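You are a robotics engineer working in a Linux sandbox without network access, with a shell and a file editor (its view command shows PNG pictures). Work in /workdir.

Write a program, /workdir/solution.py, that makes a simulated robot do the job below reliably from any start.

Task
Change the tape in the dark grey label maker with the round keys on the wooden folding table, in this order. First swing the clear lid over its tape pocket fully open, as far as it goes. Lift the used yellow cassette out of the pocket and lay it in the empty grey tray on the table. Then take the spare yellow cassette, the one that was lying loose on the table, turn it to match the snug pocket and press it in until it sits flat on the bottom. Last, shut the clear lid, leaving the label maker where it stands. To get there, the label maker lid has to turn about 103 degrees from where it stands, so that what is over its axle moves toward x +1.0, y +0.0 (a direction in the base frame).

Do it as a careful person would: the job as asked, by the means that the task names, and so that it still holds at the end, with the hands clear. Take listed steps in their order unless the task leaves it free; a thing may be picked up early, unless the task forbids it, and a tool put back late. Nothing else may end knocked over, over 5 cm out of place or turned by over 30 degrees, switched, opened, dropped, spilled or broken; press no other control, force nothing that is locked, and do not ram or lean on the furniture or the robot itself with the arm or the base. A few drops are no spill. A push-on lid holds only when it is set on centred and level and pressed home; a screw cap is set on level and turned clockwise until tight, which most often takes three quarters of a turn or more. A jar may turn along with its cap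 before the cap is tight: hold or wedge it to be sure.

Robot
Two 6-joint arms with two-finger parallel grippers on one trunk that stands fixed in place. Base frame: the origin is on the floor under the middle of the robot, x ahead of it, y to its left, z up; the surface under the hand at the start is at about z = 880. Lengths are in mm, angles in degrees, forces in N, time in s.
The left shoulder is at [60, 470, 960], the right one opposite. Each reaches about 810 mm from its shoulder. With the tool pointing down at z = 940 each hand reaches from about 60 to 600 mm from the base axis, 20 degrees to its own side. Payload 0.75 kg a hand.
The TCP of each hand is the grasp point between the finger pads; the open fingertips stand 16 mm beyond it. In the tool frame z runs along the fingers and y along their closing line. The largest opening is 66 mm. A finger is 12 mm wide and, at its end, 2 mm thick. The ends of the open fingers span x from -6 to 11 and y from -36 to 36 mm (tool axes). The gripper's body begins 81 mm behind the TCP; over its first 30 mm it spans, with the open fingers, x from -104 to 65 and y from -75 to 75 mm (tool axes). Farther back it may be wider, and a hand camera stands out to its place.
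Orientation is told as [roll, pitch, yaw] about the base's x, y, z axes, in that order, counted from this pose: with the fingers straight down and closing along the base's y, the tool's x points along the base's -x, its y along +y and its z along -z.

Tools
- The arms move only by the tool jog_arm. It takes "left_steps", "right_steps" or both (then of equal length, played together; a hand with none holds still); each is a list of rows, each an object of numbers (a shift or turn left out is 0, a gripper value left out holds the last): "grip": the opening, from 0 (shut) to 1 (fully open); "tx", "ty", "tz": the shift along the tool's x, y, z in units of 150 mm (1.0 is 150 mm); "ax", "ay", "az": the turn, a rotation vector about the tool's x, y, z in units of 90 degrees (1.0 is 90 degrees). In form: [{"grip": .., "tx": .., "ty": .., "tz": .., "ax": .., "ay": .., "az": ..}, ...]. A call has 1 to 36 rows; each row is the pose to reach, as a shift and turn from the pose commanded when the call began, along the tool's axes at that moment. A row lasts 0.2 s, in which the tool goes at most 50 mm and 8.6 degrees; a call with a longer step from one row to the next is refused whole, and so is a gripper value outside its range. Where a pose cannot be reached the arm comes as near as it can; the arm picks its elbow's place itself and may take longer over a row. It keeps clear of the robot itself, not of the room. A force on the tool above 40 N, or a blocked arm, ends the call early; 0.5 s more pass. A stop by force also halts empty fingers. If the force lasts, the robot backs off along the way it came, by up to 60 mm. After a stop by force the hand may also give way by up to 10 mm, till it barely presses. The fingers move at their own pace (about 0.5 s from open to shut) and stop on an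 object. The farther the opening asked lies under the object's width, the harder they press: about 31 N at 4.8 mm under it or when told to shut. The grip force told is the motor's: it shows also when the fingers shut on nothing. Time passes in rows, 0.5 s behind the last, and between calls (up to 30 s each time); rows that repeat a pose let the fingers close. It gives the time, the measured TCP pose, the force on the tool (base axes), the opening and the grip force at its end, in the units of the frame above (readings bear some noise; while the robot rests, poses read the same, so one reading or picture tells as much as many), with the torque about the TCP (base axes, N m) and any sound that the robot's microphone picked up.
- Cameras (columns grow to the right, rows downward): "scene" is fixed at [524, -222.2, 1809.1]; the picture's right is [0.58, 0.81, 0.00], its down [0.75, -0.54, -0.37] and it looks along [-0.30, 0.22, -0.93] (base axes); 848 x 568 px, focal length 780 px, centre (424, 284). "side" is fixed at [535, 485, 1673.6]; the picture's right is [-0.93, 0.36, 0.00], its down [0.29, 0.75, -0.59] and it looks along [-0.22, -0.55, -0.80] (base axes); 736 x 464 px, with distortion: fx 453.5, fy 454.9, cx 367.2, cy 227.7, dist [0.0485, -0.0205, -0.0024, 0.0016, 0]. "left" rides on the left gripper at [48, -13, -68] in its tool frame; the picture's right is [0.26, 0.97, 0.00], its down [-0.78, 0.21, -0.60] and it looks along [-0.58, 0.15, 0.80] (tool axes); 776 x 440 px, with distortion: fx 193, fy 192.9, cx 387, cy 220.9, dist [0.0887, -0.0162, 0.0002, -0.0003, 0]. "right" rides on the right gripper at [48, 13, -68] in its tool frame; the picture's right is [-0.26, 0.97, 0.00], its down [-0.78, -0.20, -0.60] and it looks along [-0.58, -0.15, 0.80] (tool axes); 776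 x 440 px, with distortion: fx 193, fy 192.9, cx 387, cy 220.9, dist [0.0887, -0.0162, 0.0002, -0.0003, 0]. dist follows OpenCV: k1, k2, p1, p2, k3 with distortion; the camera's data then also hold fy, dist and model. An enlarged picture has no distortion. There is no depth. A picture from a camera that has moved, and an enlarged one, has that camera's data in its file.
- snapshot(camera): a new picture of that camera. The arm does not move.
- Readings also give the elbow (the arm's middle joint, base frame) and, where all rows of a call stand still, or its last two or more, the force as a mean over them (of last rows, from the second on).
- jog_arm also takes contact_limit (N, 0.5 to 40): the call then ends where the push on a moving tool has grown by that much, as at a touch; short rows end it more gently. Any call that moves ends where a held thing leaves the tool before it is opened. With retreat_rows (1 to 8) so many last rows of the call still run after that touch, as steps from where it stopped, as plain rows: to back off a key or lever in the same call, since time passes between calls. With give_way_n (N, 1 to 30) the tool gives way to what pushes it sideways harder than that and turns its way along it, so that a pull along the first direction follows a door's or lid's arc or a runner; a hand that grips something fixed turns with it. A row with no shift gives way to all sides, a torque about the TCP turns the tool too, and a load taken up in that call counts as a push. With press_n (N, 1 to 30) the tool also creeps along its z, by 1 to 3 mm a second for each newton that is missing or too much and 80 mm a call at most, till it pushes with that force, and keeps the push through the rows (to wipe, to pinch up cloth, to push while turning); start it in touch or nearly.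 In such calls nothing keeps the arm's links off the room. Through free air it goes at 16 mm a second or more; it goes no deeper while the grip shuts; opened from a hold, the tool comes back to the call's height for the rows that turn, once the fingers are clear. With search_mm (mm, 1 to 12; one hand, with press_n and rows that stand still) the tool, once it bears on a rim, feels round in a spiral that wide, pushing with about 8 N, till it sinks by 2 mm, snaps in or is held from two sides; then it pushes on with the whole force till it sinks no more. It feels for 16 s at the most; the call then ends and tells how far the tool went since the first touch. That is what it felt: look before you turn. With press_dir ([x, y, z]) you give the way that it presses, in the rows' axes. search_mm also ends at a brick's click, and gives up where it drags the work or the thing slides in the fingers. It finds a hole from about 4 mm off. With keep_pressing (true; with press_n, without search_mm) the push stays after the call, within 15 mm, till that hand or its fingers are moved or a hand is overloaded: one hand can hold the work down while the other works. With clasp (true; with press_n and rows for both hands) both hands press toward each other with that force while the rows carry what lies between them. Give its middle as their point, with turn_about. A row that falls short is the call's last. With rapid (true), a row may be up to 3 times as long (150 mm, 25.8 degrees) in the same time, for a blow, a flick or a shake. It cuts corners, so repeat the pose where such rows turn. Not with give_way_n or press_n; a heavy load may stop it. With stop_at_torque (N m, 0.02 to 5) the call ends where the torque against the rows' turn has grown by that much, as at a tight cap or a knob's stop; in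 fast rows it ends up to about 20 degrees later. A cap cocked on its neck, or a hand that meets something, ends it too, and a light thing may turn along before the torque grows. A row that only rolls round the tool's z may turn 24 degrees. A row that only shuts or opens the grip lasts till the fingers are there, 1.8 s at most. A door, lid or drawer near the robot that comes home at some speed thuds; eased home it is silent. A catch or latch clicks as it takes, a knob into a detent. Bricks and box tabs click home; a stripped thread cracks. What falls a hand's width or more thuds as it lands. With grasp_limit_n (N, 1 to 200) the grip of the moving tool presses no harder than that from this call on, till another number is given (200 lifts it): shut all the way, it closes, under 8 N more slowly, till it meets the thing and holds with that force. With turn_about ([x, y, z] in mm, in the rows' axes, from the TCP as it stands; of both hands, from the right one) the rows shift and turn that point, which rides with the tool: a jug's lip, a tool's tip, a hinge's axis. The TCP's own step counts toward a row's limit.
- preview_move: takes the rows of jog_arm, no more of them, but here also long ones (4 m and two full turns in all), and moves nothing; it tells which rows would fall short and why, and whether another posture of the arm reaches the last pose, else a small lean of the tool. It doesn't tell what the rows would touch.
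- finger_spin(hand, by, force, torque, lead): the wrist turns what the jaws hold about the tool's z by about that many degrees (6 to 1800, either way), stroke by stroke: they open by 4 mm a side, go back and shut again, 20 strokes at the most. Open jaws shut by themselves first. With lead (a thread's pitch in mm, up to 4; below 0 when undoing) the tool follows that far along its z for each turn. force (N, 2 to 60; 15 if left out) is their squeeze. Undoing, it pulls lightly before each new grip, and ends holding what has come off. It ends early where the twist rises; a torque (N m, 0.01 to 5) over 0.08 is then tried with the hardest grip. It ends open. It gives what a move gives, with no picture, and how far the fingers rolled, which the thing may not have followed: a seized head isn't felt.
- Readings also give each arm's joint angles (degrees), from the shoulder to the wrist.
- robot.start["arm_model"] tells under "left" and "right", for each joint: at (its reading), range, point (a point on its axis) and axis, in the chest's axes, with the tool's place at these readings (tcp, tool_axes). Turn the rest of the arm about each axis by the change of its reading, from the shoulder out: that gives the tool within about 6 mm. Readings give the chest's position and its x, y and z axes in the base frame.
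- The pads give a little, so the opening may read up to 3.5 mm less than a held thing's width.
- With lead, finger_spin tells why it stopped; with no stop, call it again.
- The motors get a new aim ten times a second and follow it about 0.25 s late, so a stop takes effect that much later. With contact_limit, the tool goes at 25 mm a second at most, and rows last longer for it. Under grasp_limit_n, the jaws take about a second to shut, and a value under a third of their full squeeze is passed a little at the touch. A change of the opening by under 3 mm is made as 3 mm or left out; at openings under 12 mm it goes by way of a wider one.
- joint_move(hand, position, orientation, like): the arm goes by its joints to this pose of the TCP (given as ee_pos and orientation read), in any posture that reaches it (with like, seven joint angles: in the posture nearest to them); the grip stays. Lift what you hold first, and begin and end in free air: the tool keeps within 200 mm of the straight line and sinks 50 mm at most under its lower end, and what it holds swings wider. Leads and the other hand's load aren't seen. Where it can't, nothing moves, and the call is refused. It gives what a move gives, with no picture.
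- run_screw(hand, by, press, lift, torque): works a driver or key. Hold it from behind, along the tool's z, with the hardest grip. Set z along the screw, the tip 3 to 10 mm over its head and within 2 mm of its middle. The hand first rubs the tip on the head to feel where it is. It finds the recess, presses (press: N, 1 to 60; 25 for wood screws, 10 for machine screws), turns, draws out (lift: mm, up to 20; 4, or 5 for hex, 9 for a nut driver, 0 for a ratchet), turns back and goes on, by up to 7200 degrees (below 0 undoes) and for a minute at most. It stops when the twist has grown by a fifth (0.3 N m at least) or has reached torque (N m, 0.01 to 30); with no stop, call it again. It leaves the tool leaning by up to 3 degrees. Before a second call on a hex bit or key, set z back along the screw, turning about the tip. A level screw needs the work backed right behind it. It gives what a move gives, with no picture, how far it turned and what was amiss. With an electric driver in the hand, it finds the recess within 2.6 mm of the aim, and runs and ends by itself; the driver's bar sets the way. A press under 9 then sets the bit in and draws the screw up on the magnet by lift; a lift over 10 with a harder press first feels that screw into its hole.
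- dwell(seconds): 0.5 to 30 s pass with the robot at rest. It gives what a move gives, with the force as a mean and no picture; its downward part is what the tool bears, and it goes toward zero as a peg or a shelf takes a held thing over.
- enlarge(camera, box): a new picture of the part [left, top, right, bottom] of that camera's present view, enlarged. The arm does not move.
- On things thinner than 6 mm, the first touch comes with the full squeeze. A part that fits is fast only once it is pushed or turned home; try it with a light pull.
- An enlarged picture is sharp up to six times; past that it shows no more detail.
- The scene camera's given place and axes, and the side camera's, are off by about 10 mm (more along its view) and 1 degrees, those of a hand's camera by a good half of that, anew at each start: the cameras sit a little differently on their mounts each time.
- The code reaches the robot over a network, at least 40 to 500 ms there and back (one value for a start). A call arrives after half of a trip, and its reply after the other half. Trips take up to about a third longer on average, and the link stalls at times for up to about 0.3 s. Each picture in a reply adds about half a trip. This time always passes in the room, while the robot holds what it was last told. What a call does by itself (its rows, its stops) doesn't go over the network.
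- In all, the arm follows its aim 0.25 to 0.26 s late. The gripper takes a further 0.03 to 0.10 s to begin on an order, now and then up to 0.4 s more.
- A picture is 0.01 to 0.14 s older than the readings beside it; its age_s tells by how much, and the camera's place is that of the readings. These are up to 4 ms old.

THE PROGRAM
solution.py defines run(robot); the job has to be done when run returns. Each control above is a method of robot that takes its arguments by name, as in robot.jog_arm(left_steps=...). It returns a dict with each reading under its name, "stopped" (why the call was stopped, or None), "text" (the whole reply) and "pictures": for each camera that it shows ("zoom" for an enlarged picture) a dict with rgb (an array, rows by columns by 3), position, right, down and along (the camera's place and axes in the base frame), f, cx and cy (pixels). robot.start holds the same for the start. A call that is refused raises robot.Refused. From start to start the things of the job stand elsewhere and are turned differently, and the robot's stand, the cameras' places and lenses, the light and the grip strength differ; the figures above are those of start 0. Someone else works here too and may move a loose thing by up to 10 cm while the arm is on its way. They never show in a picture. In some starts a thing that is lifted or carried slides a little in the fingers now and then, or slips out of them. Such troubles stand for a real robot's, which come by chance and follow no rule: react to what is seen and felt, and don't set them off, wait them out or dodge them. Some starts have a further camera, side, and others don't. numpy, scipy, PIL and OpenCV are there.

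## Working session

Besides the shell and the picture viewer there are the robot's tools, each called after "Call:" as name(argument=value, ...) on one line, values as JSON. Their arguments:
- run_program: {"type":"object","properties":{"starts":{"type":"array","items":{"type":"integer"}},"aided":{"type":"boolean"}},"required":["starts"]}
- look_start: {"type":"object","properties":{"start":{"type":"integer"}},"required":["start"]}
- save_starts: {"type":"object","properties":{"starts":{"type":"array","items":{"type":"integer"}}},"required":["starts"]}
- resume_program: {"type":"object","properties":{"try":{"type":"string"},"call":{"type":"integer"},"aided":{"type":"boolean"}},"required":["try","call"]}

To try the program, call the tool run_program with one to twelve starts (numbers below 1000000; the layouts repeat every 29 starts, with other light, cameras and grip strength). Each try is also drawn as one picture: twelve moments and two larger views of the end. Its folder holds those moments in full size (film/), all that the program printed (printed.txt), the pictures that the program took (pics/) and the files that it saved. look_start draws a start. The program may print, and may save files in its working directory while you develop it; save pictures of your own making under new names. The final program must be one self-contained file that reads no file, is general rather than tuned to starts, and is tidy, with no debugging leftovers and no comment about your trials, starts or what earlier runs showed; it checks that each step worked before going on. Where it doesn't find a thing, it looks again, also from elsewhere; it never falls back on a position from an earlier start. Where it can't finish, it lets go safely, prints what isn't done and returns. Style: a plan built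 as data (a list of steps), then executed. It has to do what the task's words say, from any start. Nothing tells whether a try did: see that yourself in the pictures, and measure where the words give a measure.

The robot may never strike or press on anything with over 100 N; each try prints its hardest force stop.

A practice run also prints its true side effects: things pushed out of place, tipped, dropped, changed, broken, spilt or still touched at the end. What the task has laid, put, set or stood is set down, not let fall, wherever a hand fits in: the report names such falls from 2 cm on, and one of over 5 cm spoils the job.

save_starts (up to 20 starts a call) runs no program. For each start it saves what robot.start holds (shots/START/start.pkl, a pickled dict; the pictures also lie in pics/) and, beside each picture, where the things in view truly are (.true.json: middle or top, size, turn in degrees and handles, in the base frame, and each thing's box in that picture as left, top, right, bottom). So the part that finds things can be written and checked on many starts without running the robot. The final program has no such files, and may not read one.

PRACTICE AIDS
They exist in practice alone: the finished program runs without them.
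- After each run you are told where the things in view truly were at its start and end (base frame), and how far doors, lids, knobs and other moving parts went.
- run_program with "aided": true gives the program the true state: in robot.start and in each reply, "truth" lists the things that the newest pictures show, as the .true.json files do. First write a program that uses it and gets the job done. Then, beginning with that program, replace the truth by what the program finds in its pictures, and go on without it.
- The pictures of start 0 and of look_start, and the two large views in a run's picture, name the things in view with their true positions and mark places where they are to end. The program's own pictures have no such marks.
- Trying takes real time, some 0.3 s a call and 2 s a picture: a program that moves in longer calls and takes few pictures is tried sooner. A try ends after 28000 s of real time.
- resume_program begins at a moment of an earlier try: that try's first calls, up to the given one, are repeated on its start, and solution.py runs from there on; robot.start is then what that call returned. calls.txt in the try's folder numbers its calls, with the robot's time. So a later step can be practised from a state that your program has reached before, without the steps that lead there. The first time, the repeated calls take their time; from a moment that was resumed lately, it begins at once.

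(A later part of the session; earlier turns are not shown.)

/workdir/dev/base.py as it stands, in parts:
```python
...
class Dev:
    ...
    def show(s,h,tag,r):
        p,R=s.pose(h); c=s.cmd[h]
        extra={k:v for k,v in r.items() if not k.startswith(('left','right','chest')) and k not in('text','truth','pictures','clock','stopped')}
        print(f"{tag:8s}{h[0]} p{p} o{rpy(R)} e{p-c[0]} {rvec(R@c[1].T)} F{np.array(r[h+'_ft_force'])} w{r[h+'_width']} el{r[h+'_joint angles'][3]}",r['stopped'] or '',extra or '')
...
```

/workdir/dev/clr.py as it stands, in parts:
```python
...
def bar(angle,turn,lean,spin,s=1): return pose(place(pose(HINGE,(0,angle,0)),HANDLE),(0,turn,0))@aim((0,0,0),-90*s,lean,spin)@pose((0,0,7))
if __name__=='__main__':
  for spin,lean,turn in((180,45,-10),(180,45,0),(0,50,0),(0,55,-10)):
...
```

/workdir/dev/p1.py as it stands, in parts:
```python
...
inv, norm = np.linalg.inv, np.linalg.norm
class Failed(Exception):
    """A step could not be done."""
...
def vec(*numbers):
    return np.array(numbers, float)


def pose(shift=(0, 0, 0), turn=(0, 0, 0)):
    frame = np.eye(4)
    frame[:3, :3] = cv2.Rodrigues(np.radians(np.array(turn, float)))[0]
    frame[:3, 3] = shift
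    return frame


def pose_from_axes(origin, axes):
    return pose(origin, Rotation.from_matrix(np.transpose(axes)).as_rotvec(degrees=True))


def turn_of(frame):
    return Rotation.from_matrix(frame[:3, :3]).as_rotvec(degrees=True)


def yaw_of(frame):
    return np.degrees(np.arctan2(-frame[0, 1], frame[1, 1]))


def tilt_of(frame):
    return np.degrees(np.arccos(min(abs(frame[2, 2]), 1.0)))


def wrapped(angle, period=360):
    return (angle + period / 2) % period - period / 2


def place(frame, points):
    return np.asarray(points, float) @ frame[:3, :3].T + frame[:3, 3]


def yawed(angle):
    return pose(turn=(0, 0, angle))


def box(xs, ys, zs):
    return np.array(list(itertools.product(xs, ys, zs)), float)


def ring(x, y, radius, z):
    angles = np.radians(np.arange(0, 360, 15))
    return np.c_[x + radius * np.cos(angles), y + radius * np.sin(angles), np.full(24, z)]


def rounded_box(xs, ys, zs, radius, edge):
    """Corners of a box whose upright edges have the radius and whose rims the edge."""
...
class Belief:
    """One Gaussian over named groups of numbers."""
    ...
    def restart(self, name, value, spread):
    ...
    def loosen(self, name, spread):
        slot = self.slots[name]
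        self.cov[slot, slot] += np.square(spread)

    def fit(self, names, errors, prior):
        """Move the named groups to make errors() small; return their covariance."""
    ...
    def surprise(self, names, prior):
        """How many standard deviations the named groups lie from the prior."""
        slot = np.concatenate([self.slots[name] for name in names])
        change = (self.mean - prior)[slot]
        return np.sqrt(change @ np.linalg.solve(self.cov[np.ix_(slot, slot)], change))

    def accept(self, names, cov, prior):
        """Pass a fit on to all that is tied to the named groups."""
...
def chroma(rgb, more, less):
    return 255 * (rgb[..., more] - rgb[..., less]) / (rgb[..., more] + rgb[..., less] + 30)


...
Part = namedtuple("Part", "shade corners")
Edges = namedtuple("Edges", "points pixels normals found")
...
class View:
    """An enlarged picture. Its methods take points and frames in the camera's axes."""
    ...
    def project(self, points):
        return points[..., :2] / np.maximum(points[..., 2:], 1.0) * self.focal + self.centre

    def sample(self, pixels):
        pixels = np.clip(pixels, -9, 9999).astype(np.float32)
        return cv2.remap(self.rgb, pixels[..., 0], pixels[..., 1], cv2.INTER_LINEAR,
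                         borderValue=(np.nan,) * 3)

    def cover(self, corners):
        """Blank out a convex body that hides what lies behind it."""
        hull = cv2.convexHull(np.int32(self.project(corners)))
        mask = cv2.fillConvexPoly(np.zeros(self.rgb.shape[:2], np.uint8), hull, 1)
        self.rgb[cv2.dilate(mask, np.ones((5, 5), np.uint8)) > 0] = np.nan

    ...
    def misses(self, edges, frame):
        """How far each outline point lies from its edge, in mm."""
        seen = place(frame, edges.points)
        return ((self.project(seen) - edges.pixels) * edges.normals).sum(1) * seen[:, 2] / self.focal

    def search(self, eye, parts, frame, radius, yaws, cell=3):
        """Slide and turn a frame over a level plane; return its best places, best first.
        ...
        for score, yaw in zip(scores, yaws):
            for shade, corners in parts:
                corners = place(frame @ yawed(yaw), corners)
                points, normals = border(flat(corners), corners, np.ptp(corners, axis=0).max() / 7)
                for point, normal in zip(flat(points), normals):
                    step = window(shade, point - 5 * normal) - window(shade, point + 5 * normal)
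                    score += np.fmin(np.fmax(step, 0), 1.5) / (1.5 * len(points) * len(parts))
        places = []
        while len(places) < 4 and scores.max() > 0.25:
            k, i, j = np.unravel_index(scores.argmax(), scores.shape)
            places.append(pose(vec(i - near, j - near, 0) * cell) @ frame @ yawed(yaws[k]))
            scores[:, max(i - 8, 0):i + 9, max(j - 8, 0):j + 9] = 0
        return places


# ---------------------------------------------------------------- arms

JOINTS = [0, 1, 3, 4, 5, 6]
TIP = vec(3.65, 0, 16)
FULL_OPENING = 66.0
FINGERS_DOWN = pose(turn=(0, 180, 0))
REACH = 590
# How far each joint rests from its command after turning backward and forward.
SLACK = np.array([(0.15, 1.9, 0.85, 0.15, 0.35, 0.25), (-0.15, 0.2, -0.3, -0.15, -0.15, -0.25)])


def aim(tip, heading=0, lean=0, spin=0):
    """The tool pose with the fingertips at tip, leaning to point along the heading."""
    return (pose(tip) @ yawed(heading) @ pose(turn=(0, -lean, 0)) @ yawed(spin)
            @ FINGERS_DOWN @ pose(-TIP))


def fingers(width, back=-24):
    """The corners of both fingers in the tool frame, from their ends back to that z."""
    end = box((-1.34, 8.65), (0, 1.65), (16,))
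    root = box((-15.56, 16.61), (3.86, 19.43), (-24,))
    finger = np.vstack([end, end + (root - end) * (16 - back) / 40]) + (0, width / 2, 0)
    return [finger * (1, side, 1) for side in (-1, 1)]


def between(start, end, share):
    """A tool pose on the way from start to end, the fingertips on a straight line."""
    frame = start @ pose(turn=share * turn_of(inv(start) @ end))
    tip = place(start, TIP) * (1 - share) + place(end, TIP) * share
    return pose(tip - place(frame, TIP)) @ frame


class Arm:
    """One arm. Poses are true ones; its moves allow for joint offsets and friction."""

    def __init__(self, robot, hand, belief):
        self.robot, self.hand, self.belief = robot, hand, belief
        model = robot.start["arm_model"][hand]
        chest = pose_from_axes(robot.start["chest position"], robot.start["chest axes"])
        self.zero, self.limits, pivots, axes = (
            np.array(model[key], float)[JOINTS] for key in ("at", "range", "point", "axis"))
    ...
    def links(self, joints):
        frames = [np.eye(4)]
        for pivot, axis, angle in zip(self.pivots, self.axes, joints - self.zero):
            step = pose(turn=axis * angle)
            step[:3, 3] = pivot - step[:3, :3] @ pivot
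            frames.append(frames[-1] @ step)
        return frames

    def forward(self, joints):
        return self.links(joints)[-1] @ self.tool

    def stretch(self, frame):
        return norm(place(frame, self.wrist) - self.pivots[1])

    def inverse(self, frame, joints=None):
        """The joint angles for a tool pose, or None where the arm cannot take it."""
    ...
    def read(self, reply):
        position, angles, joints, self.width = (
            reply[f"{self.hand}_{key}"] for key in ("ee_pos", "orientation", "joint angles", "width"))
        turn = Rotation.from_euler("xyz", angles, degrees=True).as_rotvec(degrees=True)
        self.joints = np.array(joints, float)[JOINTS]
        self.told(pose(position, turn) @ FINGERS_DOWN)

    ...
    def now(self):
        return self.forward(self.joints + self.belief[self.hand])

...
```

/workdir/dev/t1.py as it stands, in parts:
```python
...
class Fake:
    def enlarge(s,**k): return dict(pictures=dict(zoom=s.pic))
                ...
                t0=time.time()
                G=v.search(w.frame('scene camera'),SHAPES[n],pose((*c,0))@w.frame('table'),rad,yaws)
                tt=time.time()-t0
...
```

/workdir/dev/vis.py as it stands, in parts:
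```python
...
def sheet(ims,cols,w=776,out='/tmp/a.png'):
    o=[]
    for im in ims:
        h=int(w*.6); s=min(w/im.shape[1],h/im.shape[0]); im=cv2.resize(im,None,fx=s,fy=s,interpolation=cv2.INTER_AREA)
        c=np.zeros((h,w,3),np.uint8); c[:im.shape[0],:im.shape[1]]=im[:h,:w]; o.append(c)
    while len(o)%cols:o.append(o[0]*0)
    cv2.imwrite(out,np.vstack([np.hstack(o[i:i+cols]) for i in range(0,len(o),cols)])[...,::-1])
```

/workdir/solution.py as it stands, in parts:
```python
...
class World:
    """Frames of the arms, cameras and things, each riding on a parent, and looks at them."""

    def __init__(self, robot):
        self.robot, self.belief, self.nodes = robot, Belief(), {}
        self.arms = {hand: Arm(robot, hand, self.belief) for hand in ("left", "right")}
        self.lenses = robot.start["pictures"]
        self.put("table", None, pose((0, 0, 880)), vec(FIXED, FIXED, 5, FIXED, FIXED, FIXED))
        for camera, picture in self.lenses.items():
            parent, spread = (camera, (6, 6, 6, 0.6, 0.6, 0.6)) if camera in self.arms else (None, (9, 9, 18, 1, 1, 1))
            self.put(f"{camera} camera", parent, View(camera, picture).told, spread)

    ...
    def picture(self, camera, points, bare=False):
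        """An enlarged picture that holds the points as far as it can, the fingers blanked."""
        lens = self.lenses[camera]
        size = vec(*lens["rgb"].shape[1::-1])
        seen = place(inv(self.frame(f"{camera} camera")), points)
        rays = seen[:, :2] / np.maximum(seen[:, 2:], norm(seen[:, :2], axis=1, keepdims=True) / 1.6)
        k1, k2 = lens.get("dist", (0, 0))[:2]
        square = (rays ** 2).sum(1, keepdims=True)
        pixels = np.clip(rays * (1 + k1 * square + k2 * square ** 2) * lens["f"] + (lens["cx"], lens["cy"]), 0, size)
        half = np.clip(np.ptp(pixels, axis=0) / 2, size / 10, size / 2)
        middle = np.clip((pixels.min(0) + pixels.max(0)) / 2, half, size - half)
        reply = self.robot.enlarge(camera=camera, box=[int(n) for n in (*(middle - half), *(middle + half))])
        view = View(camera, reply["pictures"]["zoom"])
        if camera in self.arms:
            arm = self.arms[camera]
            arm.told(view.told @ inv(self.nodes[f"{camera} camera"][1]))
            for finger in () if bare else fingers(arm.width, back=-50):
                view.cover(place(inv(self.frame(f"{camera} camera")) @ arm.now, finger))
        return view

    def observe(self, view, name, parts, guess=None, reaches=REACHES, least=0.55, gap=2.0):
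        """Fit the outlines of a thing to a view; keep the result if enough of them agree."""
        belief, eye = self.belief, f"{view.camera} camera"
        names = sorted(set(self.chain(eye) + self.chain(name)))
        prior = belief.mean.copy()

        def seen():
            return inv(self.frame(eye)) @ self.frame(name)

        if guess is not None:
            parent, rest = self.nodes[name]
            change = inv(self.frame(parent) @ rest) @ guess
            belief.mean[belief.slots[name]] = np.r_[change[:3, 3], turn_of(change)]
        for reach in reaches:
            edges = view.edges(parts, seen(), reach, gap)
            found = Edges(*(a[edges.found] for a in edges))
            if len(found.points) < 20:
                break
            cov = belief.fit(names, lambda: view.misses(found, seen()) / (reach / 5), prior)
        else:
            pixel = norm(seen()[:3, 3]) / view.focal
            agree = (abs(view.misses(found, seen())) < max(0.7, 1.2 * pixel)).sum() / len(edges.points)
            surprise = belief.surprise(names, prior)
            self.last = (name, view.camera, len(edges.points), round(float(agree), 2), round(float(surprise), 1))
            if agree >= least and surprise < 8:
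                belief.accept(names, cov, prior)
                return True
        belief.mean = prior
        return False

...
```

Call:
run_program(starts=[0], aided=true)

```text
start 0: the program ran to its end; ended at 125 s after 76 calls; force stops 0; side effects: none; picture: runs/009_start0/film.png
truly, at the start (base frame, mm): label maker lid middle [458.0, 100.0, 925.0], turned to -0.0 degrees (shut 0.0, open 105.0); label tape cassette middle [460.0, 100.0, 905.0], turned -90.0 degrees; odds and ends tray middle [311.0, -193.0, 895.0], turned -128.0 degrees; spare tape cassette middle [398.0, 282.0, 889.0], turned -17.0 degrees; label maker tape bay top [460.0, 100.0, 896.0], turned -90.0 degrees; label maker power key middle [322.0, 135.0, 923.0], slid to -0.0 (shut 0.0, open 4.0); label maker socks key middle [357.0, 140.0, 923.0], slid to -0.0 (shut 0.0, open 4.0); label maker towels key middle [357.0, 100.0, 923.0], slid to -0.0 (shut 0.0, open 4.0); label maker print key middle [322.0, 65.0, 923.0], slid to -0.0 (shut 0.0, open 4.0); label maker sheets key middle [357.0, 60.0, 923.0], slid to -0.0 (shut 0.0, open 4.0); label maker middle [400.0, 60.0, 900.0], turned -90.0 degrees; stain brush middle [520.0, 290.0, 897.0], turned -80.0 degrees; label maker cord middle [610.0, 112.0, 890.0]; sponge middle [520.0, 420.0, 896.0]; label maker plug middle [640.0, 225.0, 894.0], turned 0.0 degrees; brass door key middle [635.0, 295.0, 881.0], turned -70.0 degrees
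truly, at the end (base frame, mm): label maker lid middle [464.0, 102.0, 925.0], turned to -0.0 degrees (shut 0.0, open 105.0); label tape cassette middle [466.0, 102.0, 905.0], turned -92.0 degrees; odds and ends tray middle [311.0, -193.0, 895.0], turned -128.0 degrees; spare tape cassette middle [398.0, 282.0, 889.0], turned -17.0 degrees; label maker tape bay top [466.0, 101.0, 896.0], turned -92.0 degrees; label maker power key middle [330.0, 141.0, 923.0], slid to -0.0 (shut 0.0, open 4.0); label maker socks key middle [365.0, 145.0, 923.0], slid to -0.0 (shut 0.0, open 4.0); label maker print key middle [327.0, 71.0, 923.0], slid to -0.0 (shut 0.0, open 4.0); label maker towels key middle [363.0, 105.0, 923.0], slid to -0.0 (shut 0.0, open 4.0); yellow dishcloth middle [343.0, -402.0, 881.0], its own corners [[249.0, -308.0, 881.0], [236.0, -476.0, 881.0], [432.0, -492.0, 883.0], [446.0, -325.0, 881.0]], 100% lying open; label maker sheets key middle [362.0, 65.0, 923.0], slid to -0.0 (shut 0.0, open 4.0); label maker middle [405.0, 64.0, 900.0], turned -92.0 degrees; stain brush middle [520.0, 290.0, 897.0], turned -80.0 degrees; kitchen scale tare button middle [514.0, -335.0, 899.0], slid to -0.0 (shut 0.0, open 2.0); sponge middle [520.0, 420.0, 896.0]
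truly, parts that move: label maker lid turns from 0 (shut) to 105 (open) degrees: -0 at the start, -0 to 105 on the way, -0 at the end; label maker power key slides from 0 (shut) to 4 (open) mm: -0 at the start, -0 to -0 on the way, -0 at the end; label maker socks key slides from 0 (shut) to 4 (open) mm: -0 at the start, -0 to -0 on the way, -0 at the end; label maker towels key slides from 0 (shut) to 4 (open) mm: -0 at the start, -0 to -0 on the way, -0 at the end; label maker print key slides from 0 (shut) to 4 (open) mm: -0 at the start, -0 to -0 on the way, -0 at the end; label maker sheets key slides from 0 (shut) to 4 (open) mm: -0 at the start, -0 to -0 on the way, -0 at the end; kitchen scale tare button slides from 0 (shut) to 2 (open) mm: -0 at the start, -0 to -0 on the way, -0 at the end; stain kit drawer slides from 0 (shut) to 336 (open) mm: 0 at the start, 0 to 0 on the way, 0 at the end
.3] [  0.6  -3.9 100.2] F [-20.6, 12.0, -0.7] 7.4 lid 38.5 bay [464.0, 108.0, 896.0] -90.0 tilt 0 
50 e[-2.   1.2 -0.4] [ 11.1  -3.8 106.2] F [-20.4, 11.1, -1.2] 7.4 lid 48.3 bay [464.0, 108.0, 896.0] -90.0 tilt 0 
60 e[-2.   1.2 -0.7] [ 23.   -3.8 110. ] F [-20.3, 11.2, -0.6] 7.4 lid 58.3 bay [464.0, 108.0, 896.0] -90.0 tilt 0 
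out [ 19.2  16.3 126.6] F [20.6, -10.9, 0.0] 18.3 lid 57.8 bay [464.0, 108.0, 896.0] -90.0 tilt 0 
under [-17.1  49.1  96.3] F [-14.1, 7.1, -2.0] 0.0 lid 57.7 bay [464.0, 108.0, 896.0] -90.0 tilt 0 
peg 80 [ 24.5  50.2 117.5] F [-18.0, 5.6, -4.3] 0.0 lid 84.3 bay [464.0, 108.0, 896.0] -90.0 tilt 0 
peg 95 [ 43.8  50.4 117.6] F [-18.3, 5.8, -4.6] 0.0 lid 98.2 bay [464.0, 108.0, 896.0] -90.0 tilt 0 
peg 105 [ 54.4  49.2 116.6] F [-24.9, 8.6, -3.8] 0.0 lid 105.0 bay [464.0, 107.0, 896.0] -90.0 tilt 0 
peg 110 [ 58.4  46.  116.7] F [-27.5, 7.2, -3.2] 0.0 lid 105.0 bay [467.0, 106.0, 896.0] -92.0 tilt 0 
clear [ 36.9  99.3 123.1] F [19.2, -6.0, -0.2] 0.0 lid 105.0 bay [467.0, 106.0, 896.0] -92.0 tilt 0 
unheld [-67.6 -22.6  65.6] F [-2.6, -5.4, -7.9] 0.0 lid 105.0 bay [465.0, 103.0, 896.0] -92.0 tilt 0 
True ('maker', 'scene', 1016, 0.81, 2.2)
True ('maker', 'left', 1022, 0.63, 0.9)
behind [ 86.5  49.9 108.6] F [-20.4, 7.7, -2.3] 0.0 lid 105.0 bay [465.0, 103.0, 896.0] -92.0 tilt 0 
close 100 [ 60.2  51.1 117.9] F [23.4, -7.0, 0.9] 0.0 lid 95.0 bay [465.0, 103.0, 896.0] -92.0 tilt 0 
close 80 [ 34.7  51.6 119.5] F [22.5, -5.8, 0.8] 0.0 lid 77.9 bay [465.0, 103.0, 896.0] -92.0 tilt 0 
close 60 [  9.6  50.8 112.4] F [19.8, -7.0, 0.2] 0.0 lid 59.8 bay [465.0, 103.0, 896.0] -92.0 tilt 0 
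close 40 [-11.5  51.   96.6] F [18.2, -7.2, -1.1] 0.0 lid 40.8 bay [465.0, 103.0, 896.0] -92.0 tilt 0 
close 20 [-27.3  50.8  74.9] F [16.0, -6.5, -1.0] 0.0 lid 20.7 bay [465.0, 103.0, 896.0] -92.0 tilt 0 
close 10 [-30.4  49.7  63.9] F [3.3, -1.0, 6.5] 0.0 lid 12.2 bay [465.0, 103.0, 896.0] -92.0 tilt 0 
close 3 [-32.5  50.1  54.3] F [4.1, -0.4, 7.1] 0.0 lid 4.8 bay [465.0, 103.0, 896.0] -92.0 tilt 0 
press [-30.8  47.8  47.8] F [1.3, 1.6, 17.9] 0.0 lid -0.0 bay [466.0, 102.0, 896.0] -92.0 tilt 0 {'heard': 'click'}
clock: 115.8
left_ee_pos: [435.8, 167.8, 943.1]
left_orientation: [-10.2, 38.4, 88.9]
left_ft_force: [1.3, 1.6, 17.9]
left_mean force: [2.04, 1.29, 14.17]
left_moment: [0.0, 0.3, -0.33]
left_width: 0.
press [-27.3  44.9  47.6] F [-1.6, 5.6, 29.9] 0.0 lid -0.0 bay [468.0, 98.0, 896.0] -93.0 tilt 0 
lid -0.0 bay [466.0, 101.0, 896.0] -92.0 tilt 0
```

```bash
cd /workdir/dev
head -24 ../runs/009_start0/printed.txt | cut -c1-170; cat > pics.py <<'E'
import sys,pickle,cv2,numpy as np
from vis import sheet
C=pickle.load(open(sys.argv[1]+'/calls.pkl','rb'))
P=[(i,k['camera'],r['pictures']['zoom']['rgb']) for i,(n,k,r) in enumerate(C) if n=='enlarge' and not isinstance(r,str)]
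if len(sys.argv)<3: print([(i,c) for i,c,_ in P]); sys.exit()
ims=[]
for i,c,im in P:
    if str(i) in sys.argv[4:]:
        im=im.copy(); cv2.putText(im,f'{i} {c}',(5,25),0,.9,(255,0,0),2); ims.append(im)
sheet(ims,int(sys.argv[2]),int(sys.argv[3]))
E
python3 pics.py ../runs/009_start0
```

```text
True ('maker', 'right', 714, 0.86, 1.7)
True ('maker', 'right', 538, 0.74, 0.5)
err [-0.  -1.3 -1. ] 1.6282385418880947
pressed [-59.1 -14.4  41.6] F [0.0, -0.2, 22.3] 0.0 lid -0.0 bay [463.0, 104.0, 896.0] -90.0 tilt 0 
clock: 29.1
left_ee_pos: [169.8, 267.4, 1102.1]
left_orientation: [1.3, -14.4, -0.4]
left_ft_force: [0.1, 1.9, -1.6]
left_mean force: [0.08, 1.46, -0.6]
left_moment: [-0.04, -0.01, -0.02]
left_width: 
True ('maker', 'left', 758, 0.74, 1.0)
True ('maker', 'left', 744, 0.64, 0.2)
err [-0.1  0.4  2. ] 0.6121517696378298
gripped [-27.6  -5.5  61.1] F [-9.6, 3.3, 0.8] 7.0 lid -0.0 bay [463.0, 106.0, 896.0] -90.0 tilt 0 
5 e[-2.5  0.9 -4.8] [-27.8  -4.   61.3] F [-4.7, -0.2, -13.2] 7.0 lid 0.1 bay [463.0, 107.0, 896.0] -89.0 tilt 0 
10 e[-3.2  1.5 -4.3] [-26.   -3.4  67.6] F [-1.8, 0.7, -11.0] 7.0 lid 5.2 bay [463.0, 108.0, 896.0] -89.0 tilt 0 
15 e[-3.5  1.6 -4.4] [-23.2  -3.4  73.1] F [-6.8, 5.0, -9.0] 7.0 lid 9.8 bay [463.0, 108.0, 896.0] -89.0 tilt 0 
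20 e[-2.7  1.3 -1.6] [-18.9  -3.6  81.3] F [-13.8, 8.6, -4.5] 7.0 lid 16.7 bay [463.0, 108.0, 896.0] -89.0 tilt 0 
30 e[-2.6  1.  -1.3] [-10.5  -3.9  91.1] F [-22.7, 14.2, -1.1] 7.0 lid 27.1 bay [464.0, 108.0, 896.0] -90.0 tilt 0 
40 e[-1.4  1.  -0.3] [  0.6  -3.9 100.2] F [-20.6, 12.0, -0.7] 7.4 lid 38.5 bay [464.0, 108.0, 896.0] -90.0 tilt 0 
50 e[-2.   1.2 -0.4] [ 11.1  -3.8 106.2] F [-20.4, 11.1, -1.2] 7.4 lid 48.3 bay [464.0, 108.0, 896.0] -90.0 tilt 0 
60 e[-2.   1.2 -0.7] [ 23.   -3.8 110. ] F [-20.3, 11.2, -0.6] 7.4 lid 58.3 bay [464.0, 108.0, 896.0] -90.0 tilt 0 
out [ 19.2  16.3 126.6] F [20.6, -10.9, 0.0] 18.3 lid 57.8 bay [464.0, 108.0, 896.0] -90.0 tilt 0 
[(4, 'left'), (6, 'left'), (8, 'right'), (10, 'right'), (11, 'scene'), (14, 'right'), (16, 'right'), (21, 'left'), (23, 'left'), (28, 'scene'), (41, 'left'), (43, 'scene'), (48, 'scene'), (50, 'left'), (55, 'scene'), (56, 'side'), (57, 'scene'), (59, 'left'), (61, 'scene'), (69, 'left'), (73, 'left'), (75, 'scene'), (76, 'side')]
```

```bash
cd /workdir/dev; python3 pics.py ../runs/009_start0 3 560 16 23 28 41 43 48 50 55 59 69 73 75
```

```text
(no output)
```

View /tmp/a.png

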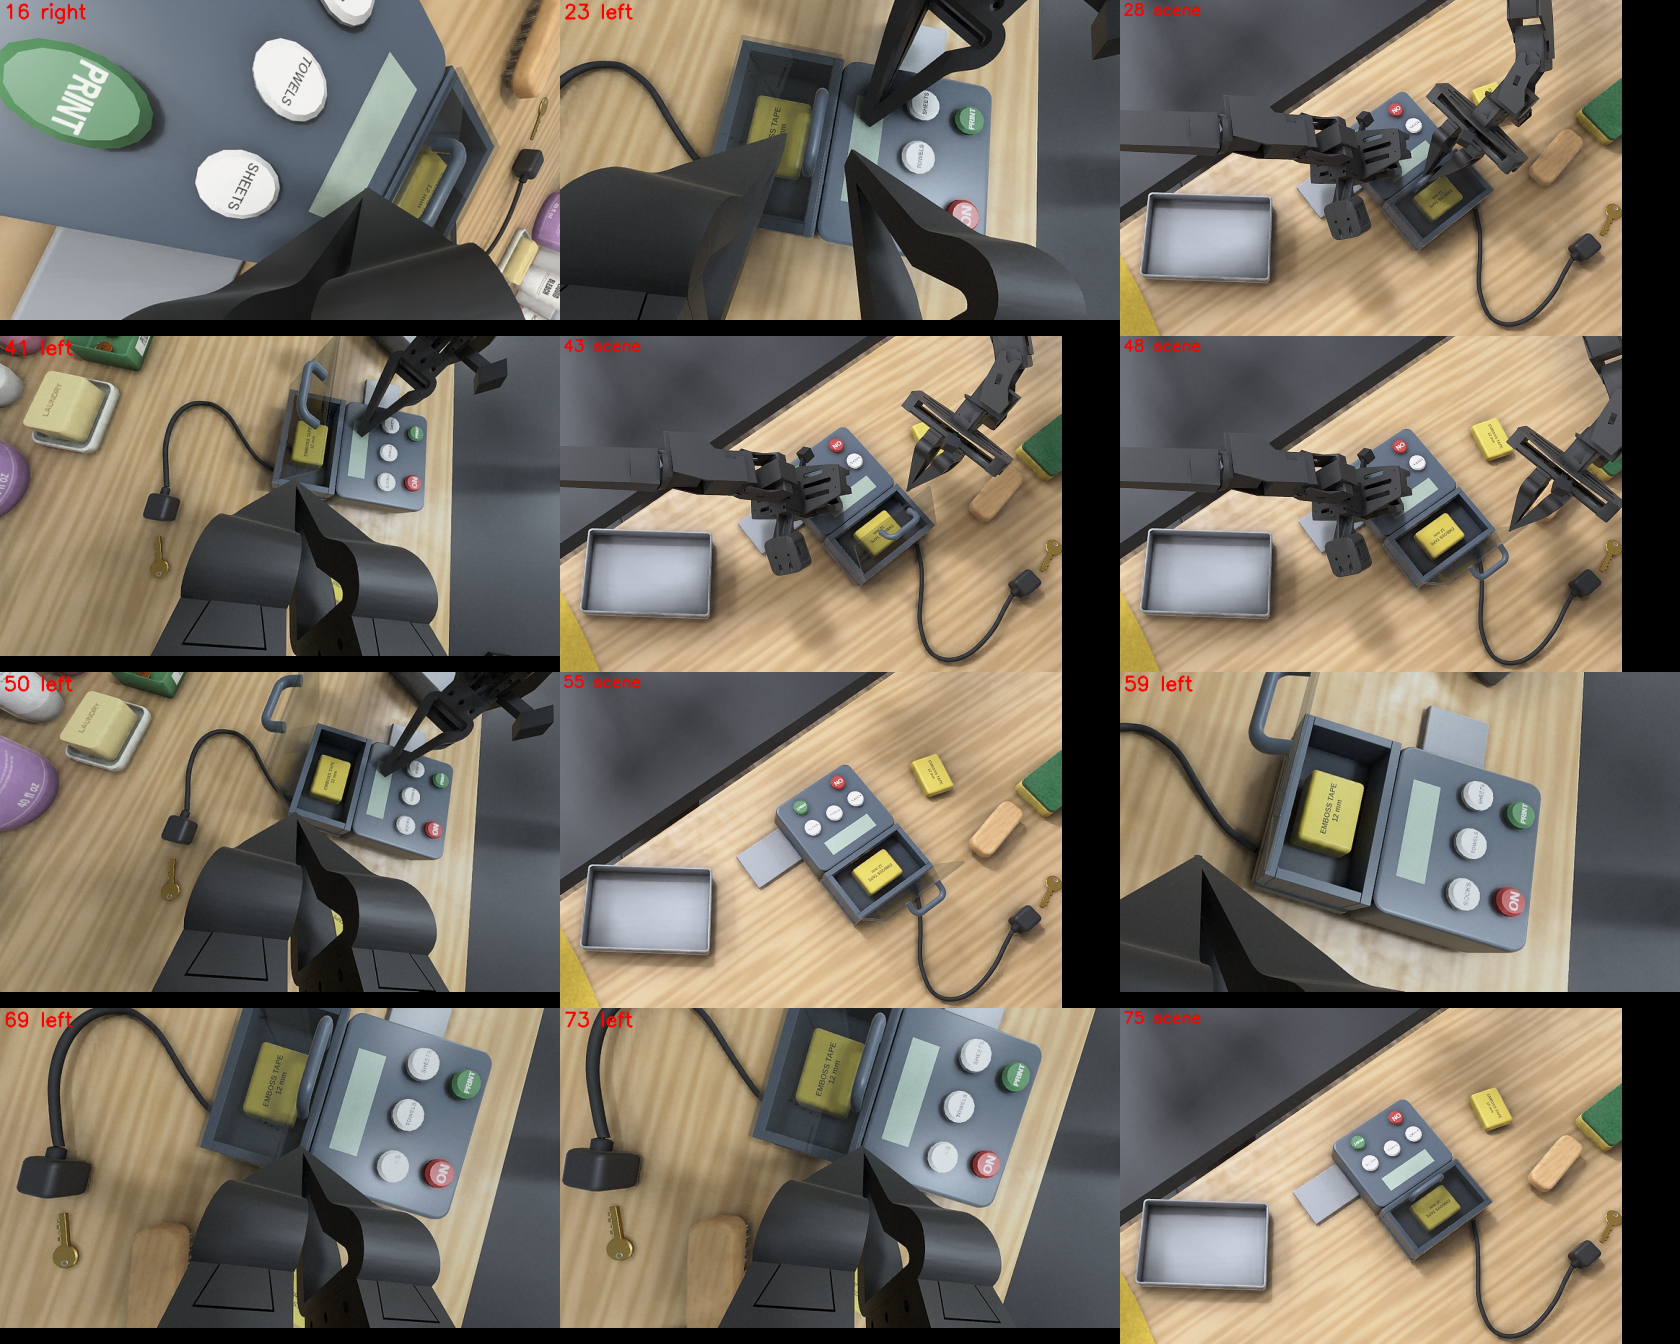

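```bash
cd /workdir/dev; cat > stiff.py <<'E'
exec(open('p1.py').read())
import pickle,sys
np.set_printoptions(precision=2,suppress=True,linewidth=200)
C=pickle.load(open('../runs/008_start0/calls.pkl','rb')); h='left'
class R: start=C[0][2]
a=Arm(R,h,Belief()); cmd=a.forward(a.joints); D=[]
for n,k,r in C[1:]:
    if h+'_ee_pos' not in r: continue
    if n=='joint_move' and k['hand']==h: cmd=pose(k['position'],Rotation.from_euler('xyz',k['orientation'],degrees=True).as_rotvec(degrees=True))@FINGERS_DOWN
    elif n=='jog_arm':
        s=k[h+'_steps'][-1]; cmd=cmd@pose([150*s.get(x,0) for x in('tx','ty','tz')],[90*s.get(x,0) for x in('ax','ay','az')])
    a.read(r); qc=a.inverse(cmd,a.joints); L=np.array(a.links(a.joints)); now=a.forward(a.joints)
    ax=np.einsum('nij,nj->ni',L[:-1,:3,:3],a.axes); pv=np.einsum('nij,nj->ni',L[:-1,:3,:3],a.pivots)+L[:-1,:3,3]
    tau=np.cross(ax,now[:3,3]-pv)@r[h+'_ft_force']/1000+ax@r[h+'_moment']
    D.append(np.r_[a.joints-qc,tau,a.stretch(now)])
D=np.array(D)
for sel in (D[:,-1]>500,D[:,-1]<420):
    d=D[sel]
    for j in range(6):
        p=np.polyfit(d[:,j],d[:,6+j],1); print(j,'Nm/deg',p.round(2),'corr',np.corrcoef(d[:,j],d[:,6+j])[0,1].round(2),'tau range',d[:,6+j].min().round(2),d[:,6+j].max().round(2))
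E
python3 stiff.py
```

```text
0 Nm/deg [-8.35  0.13] corr -0.43 tau range -2.28 2.89
1 Nm/deg [-0.85  2.15] corr -0.27 tau range -3.21 4.79
2 Nm/deg [ 9.25 -3.21] corr 0.94 tau range -7.12 7.19
3 Nm/deg [-2.79  0.85] corr -0.71 tau range -0.64 0.82
4 Nm/deg [-13.41   1.05] corr -0.79 tau range -5.76 5.18
5 Nm/deg [0.04 0.01] corr 0.34 tau range -0.04 0.05
0 Nm/deg [0.85 0.25] corr 0.09 tau range -1.21 1.49
1 Nm/deg [ 1.03 -0.72] corr 0.39 tau range -2.64 3.7
2 Nm/deg [ 7.44 -2.09] corr 0.93 tau range -5.21 5.61
3 Nm/deg [-1.84  0.49] corr -0.52 tau range -0.56 0.78
4 Nm/deg [-3.56  0.11] corr -0.37 tau range -3.16 3.16
5 Nm/deg [-0.07 -0.01] corr -0.53 tau range -0.05 0.07
```

```bash
cd /workdir/dev; cat >> stiff.py <<'E'
print()
a=Arm(R,h,Belief()); cmd=a.forward(a.joints); E=[];F=[];Jw=[];Jt=[];Ax=[]
for n,k,r in C[1:]:
    if h+'_ee_pos' not in r: continue
    if n=='joint_move' and k['hand']==h: cmd=pose(k['position'],Rotation.from_euler('xyz',k['orientation'],degrees=True).as_rotvec(degrees=True))@FINGERS_DOWN
    elif n=='jog_arm':
        s=k[h+'_steps'][-1]; cmd=cmd@pose([150*s.get(x,0) for x in('tx','ty','tz')],[90*s.get(x,0) for x in('ax','ay','az')])
    a.read(r); qc=a.inverse(cmd,a.joints); L=np.array(a.links(a.joints)); now=a.forward(a.joints)
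    ax=np.einsum('nij,nj->ni',L[:-1,:3,:3],a.axes); pv=np.einsum('nij,nj->ni',L[:-1,:3,:3],a.pivots)+L[:-1,:3,3]
    E.append(a.joints-qc); F.append(np.r_[r[h+'_ft_force'],r[h+'_moment']]); Jw.append(np.cross(ax,place(now,a.wrist)-pv)/1000); Jt.append(np.cross(ax,now[:3,3]-pv)/1000); Ax.append(ax)
E,F,Jw,Jt,Ax=map(np.array,(E,F,Jw,Jt,Ax))
for nm,J in(('wrist',Jw),('tcp',Jt)):
  tau=np.einsum('nij,nj->ni',J,F[:,:3])
  for sel in (D[:,-1]>500,D[:,-1]<420):
    print(nm,[(np.polyfit(E[sel,j],tau[sel,j],1).round(2).tolist(),float(np.corrcoef(E[sel,j],tau[sel,j])[0,1].round(2))) for j in range(3)])
tau=np.einsum('nij,nj->ni',Ax,F[:,3:])
print([(np.polyfit(E[:,j],tau[:,j],1).round(2).tolist(),float(np.corrcoef(E[:,j],tau[:,j])[0,1].round(2))) for j in range(3,6)])
E
python3 stiff.py | tail -5
```

```text
wrist [([0.13, -0.0], 0.03), ([2.33, -2.82], 0.98), ([3.35, -0.77], 0.94)]
wrist [([0.57, 0.08], 0.2), ([2.61, -1.76], 0.97), ([4.53, -1.12], 0.96)]
tcp [([-8.72, 0.13], -0.42), ([-1.0, 2.36], -0.29), ([9.72, -3.4], 0.95)]
tcp [([0.84, 0.28], 0.09), ([1.1, -0.88], 0.37), ([7.84, -2.27], 0.94)]
[([0.48, -0.11], 0.8), ([1.23, -0.11], 0.88), ([-0.02, -0.0], -0.19)]
```

```bash
cd /workdir/dev; python3 - <<'E'
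s=open('p1.py').read()
a=s.index('# ---------------------------------------------------------------- arms')
s=s[:a]+'''# ---------------------------------------------------------------- arms

JOINTS = [0, 1, 3, 4, 5, 6]
TIP = vec(3.65, 0, 16)
FULL_OPENING = 66.0
FINGERS_DOWN = pose(turn=(0, 180, 0))
STIFFNESS = vec(0.8, 3.2, 4.0, 0.3, 0.8, 0.2)  # N m a degree
# How far each joint rests from its command after turning backward, and forward.
SLACK = np.array([(0.15, 1.9, 0.85, 0.15, 0.35, 0.25), (-0.15, 0.2, -0.3, -0.15, -0.15, -0.25)])


def aim(tip, heading=0, lean=0, spin=0):
    """The tool pose with the fingertips at tip, leaning so that they point along the heading."""
    return (pose(tip) @ yawed(heading) @ pose(turn=(0, -lean, 0)) @ yawed(spin)
            @ FINGERS_DOWN @ pose(-TIP))


def raised(frame, height):
    return pose((0, 0, height)) @ frame


def fingers(width, back=-24):
    """The corners of both fingers in the tool frame, from their ends back to that z."""
    end = box((-1.34, 8.65), (0, 1.65), (16,))
    root = box((-15.56, 16.61), (3.86, 19.43), (-24,))
    finger = np.vstack([end, end + (root - end) * (16 - back) / 40]) + (0, width / 2, 0)
    return [finger * (1, side, 1) for side in (-1, 1)]


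def between(start, end, share):
    """A tool pose on the way from start to end, the fingertips on a straight line."""
    frame = start @ pose(turn=share * turn_of(inv(start) @ end))
    tip = place(start, TIP) * (1 - share) + place(end, TIP) * share
    return pose(tip - place(frame, TIP)) @ frame


class Arm:
    """One arm. Poses are true ones; its moves allow for joint offsets, sag and friction."""

    def __init__(self, robot, hand, belief):
        self.robot, self.hand, self.belief = robot, hand, belief
        model = robot.start["arm_model"][hand]
        chest = pose_from_axes(robot.start["chest position"], robot.start["chest axes"])
        self.zero, self.limits, pivots, axes = (
            np.array(model[key], float)[JOINTS] for key in ("at", "range", "point", "axis"))
        self.pivots = place(chest, pivots)
        self.axes = axes @ chest[:3, :3].T / norm(axes, axis=1, keepdims=True)
        self.tool = chest @ pose_from_axes(model["tcp"], model["tool_axes"])
        self.shoulder, self.wrist = self.pivots[1], place(inv(self.tool), self.pivots[4])
        self.side = np.sign(self.shoulder[1])
        belief.restart(hand, 0, (1, 1.5, 2, 3, 2.5, 2.5))
        self.slack, self.drift = SLACK.copy(), np.zeros(6)
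        self.opening, self.pushing, self.heard = FULL_OPENING, None, ""
        self.read(robot.start)
        self.command = self.forward(self.joints)

    def links(self, joints):
        frames = [np.eye(4)]
        for pivot, axis, angle in zip(self.pivots, self.axes, joints - self.zero):
            step = pose(turn=axis * angle)
            step[:3, 3] = pivot - step[:3, :3] @ pivot
            frames.append(frames[-1] @ step)
        return np.array(frames)

    def forward(self, joints):
        return self.links(joints)[-1] @ self.tool

    def slopes(self, joints):
        """The tool pose, and the fingertips' shift and turn for a radian of each joint."""
        links = self.links(joints)
        frame = links[-1] @ self.tool
        axes = np.einsum("nij,nj->ni", links[:-1, :3, :3], self.axes)
        pivots = np.einsum("nij,nj->ni", links[:-1, :3, :3], self.pivots) + links[:-1, :3, 3]
        return frame, np.cross(axes, place(frame, TIP) - pivots), axes

    def inverse(self, goal, joints=None):
        """The joint angles for a tool pose, or None where the arm cannot take it."""
        if joints is None:
            x, y, _ = place(goal, self.wrist) - self.shoulder
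            waist = -self.side * np.degrees(np.arctan2(y, x))
            joints = vec(waist, 20, 55, 0, 80, wrapped(waist + self.side * yaw_of(goal)))
            joints = self.solve(goal, joints)
            joints = None if joints is None else wrapped(joints)
        else:
            joints = self.solve(goal, joints)
        return joints if joints is not None and self.leeway(joints) > 0 else None

    def solve(self, goal, joints):
        for _ in range(25):
            frame, shifts, turns = self.slopes(joints)
            error = np.r_[place(goal, TIP) - place(frame, TIP), np.radians(turn_of(goal @ inv(frame))) * 200]
            if norm(error) < 0.02:
                return joints
            slopes = np.c_[shifts, turns * 200]
            step = np.degrees(np.linalg.solve(slopes @ slopes.T + 4 * np.eye(6), slopes @ error))
            joints = joints + step / max(1, abs(step).max() / 25)
        return None

    def reach(self, goal, joints=None):
        joints = self.inverse(goal, joints)
        if joints is None:
            raise Failed(f"the {self.hand} arm cannot reach the place")
        return joints

    def leeway(self, joints):
        return min((joints - self.limits[:, 0]).min(), (self.limits[:, 1] - joints).min())

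    def stretch(self, frame):
        return norm(place(frame, self.wrist) - self.shoulder)

    def above(self, frame, height):
        """A pose over the given one: straight up for 30 mm, then also toward the shoulder."""
        home = (self.shoulder - frame[:3, 3]) * (1, 1, 0)
        return pose(home / norm(home) * 0.6 * max(height - 30, 0)) @ raised(frame, height)

    def read(self, reply):
        position, angles, joints, self.width = (
            reply[f"{self.hand}_{key}"] for key in ("ee_pos", "orientation", "joint angles", "width"))
        turn = Rotation.from_euler("xyz", angles, degrees=True).as_rotvec(degrees=True)
        self.joints = np.array(joints, float)[JOINTS]
        self.told(pose(position, turn) @ FINGERS_DOWN)
        self.heard += reply.get("heard") or ""

    def told(self, frame):
        """Take the joint angles from a reading of the tool's pose, which is the finer one."""
        joints = self.solve(frame, self.joints)
        self.joints = self.joints if joints is None else joints

    @property
    def posture(self):
        return self.joints + self.belief[self.hand]

    @property
    def now(self):
        return self.forward(self.posture)

    @property
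    def tip(self):
        return place(self.now, TIP)

    def miss(self, goal):
        return self.tip - place(goal, TIP)

    def lag(self, joints):
        """How far the joints will rest from their command, going the way they drift."""
        backward, forward = self.slack.copy()
        backward[1] += (norm((place(self.forward(joints), self.wrist) - self.shoulder)[:2]) - 350) / 160
        return forward + (backward - forward) * (1 - self.drift) / 2

    def send(self, frames, **options):
        for first in range(0, len(frames), 36):
            batch, rows = frames[first:first + 36], []
            for frame in batch:
                step = inv(self.command) @ frame
                numbers = np.r_[step[:3, 3] / 150, turn_of(step) / 90, self.opening / FULL_OPENING]
                rows.append(dict(zip(("tx", "ty", "tz", "ax", "ay", "az", "grip"), numbers.tolist())))
            reply = self.robot.jog_arm(**{f"{self.hand}_steps": rows}, **options)
            self.read(reply)
            if reply["stopped"]:
                self.command, self.pushing = self.forward(self.joints - self.lag(self.joints)), None
                raise Failed(f"the {self.hand} arm was stopped: {reply['stopped']}")
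            self.command = batch[-1]

    def play(self, postures, free):
        """Go through true joint angles, one a row. In free air the miss refines the slack."""
        frames, last = [], self.command
        before = self.joints if self.pushing is None else self.pushing
        for joints in np.array(postures) - self.belief[self.hand]:
            self.drift = np.clip(self.drift + (joints - before) / 0.08, -1, 1)
            frame = self.forward(joints - self.lag(joints))
            change = inv(last) @ frame
            count = int(max(norm(change[:3, 3]) / 45, norm(turn_of(change)) / 8)) + 1
            frames += [between(last, frame, (i + 1) / count) for i in range(count)]
            last, before = frame, joints
        self.send(frames + frames[-1:])
        self.pushing = None if free else before
        if free:
            learnt = self.slack + 0.6 * np.outer((-1, 1), self.drift).clip(0) * (self.joints - before)
            self.slack = np.clip(learnt, SLACK - 1.2, SLACK + 1.2)

    def move(self, *goals, pace=12, free=True):
        """Go along straight lines through the goals, pace mm a row; free if it ends in the air."""
        joints = self.posture if self.pushing is None else self.pushing + self.belief[self.hand]
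        postures, start = [], self.forward(joints)
        for goal in goals:
            length = max(norm(place(goal, TIP) - place(start, TIP)), 3 * norm(turn_of(inv(start) @ goal)))
            count = int(length / pace) + 1
            for i in range(count):
                joints = self.reach(between(start, goal, (i + 1) / count), joints)
                postures.append(joints)
            start = goal
        self.play(postures, free)

    def settle(self, goal, within=1.3):
        """Go to a pose in free air and work off what is left of the error."""
        for _ in range(5):
            if norm(self.miss(goal)) > within:
                self.move(goal, pace=7)

    def press(self, touch, force):
        """Bear straight down with about that force where the fingertips touch at the pose."""
        start = self.posture if self.pushing is None else self.pushing + self.belief[self.hand]
        joints = self.reach(touch, start)
        joints = joints - self.slopes(joints)[1][:, 2] / 1000 * force / STIFFNESS
        self.play(np.linspace(start, joints, 9)[1:], free=False)

    def grip(self, opening, force=25):
        self.opening = opening
        self.send([self.command] * 3, grasp_limit_n=force)

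    def swing_to(self, goal):
        """Go to a pose by the joints; both ends have to be well above the table."""
        joints = self.reach(goal) - self.belief[self.hand]
        command = self.forward(joints)
        angles = Rotation.from_matrix((command @ FINGERS_DOWN)[:3, :3]).as_euler("xyz", degrees=True)
        reply = self.robot.joint_move(hand=self.hand, position=command[:3, 3].tolist(),
                                      orientation=angles.tolist(), like=np.insert(joints, 2, 0).tolist())
        self.read(reply)
        self.command, self.pushing = self.forward(self.joints) if reply["stopped"] else command, None
        if reply["stopped"]:
            raise Failed(f"the {self.hand} arm was stopped: {reply['stopped']}")
'''
open('p1.py','w').write(s)
E
cat > p2.py <<'E'


# ---------------------------------------------------------------- the things

def key(x, y, radius):
    return np.vstack([ring(x, y, radius, 40), ring(x, y, radius, 44.5), ring(x, y, radius - 1.5, 46)])


def rod(start, end, radius):
    along = vec(*end) - start
    across = np.linalg.svd(along[None])[2][1:]
    circle = ring(0, 0, radius, 0)[:, :2] @ across
    return np.vstack([circle + start, circle + end])


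# The label maker's frame lies under the middle of its pocket, with x from the keys to the hinge.
MAKER = [
    Part("bright", box((-75.9, -53.8), (-40.1, 40.1), (40.5,))),
    *(Part("bright", key(-103, y, 11.6)) for y in (-40, 0, 40)),
    Part("red", key(-138, 35, 10.5)),
    Part("green", key(-138, -35, 10.5)),
    Part("dark", box((-32, 32), (-60, 60), (40.2,))),
    Part("grey", rounded_box((-159.1, -40), (-69.2, 69.2), (0, 40), 11.5, 3)),
    Part("grey", box((-39, 39.4), (-67.4, 67.4), (4, 40.2))),
]
POCKET = pose((0, 0, 16))
HINGE = vec(42, 0, 45)
WIDE_OPEN = 105
HANDLE = vec(-70, 0, 20)  # in the lid's frame, which lies on the hinge
LID = [Part("grey", rod((-70, -20, 20), (-70, 20, 20), 4)),
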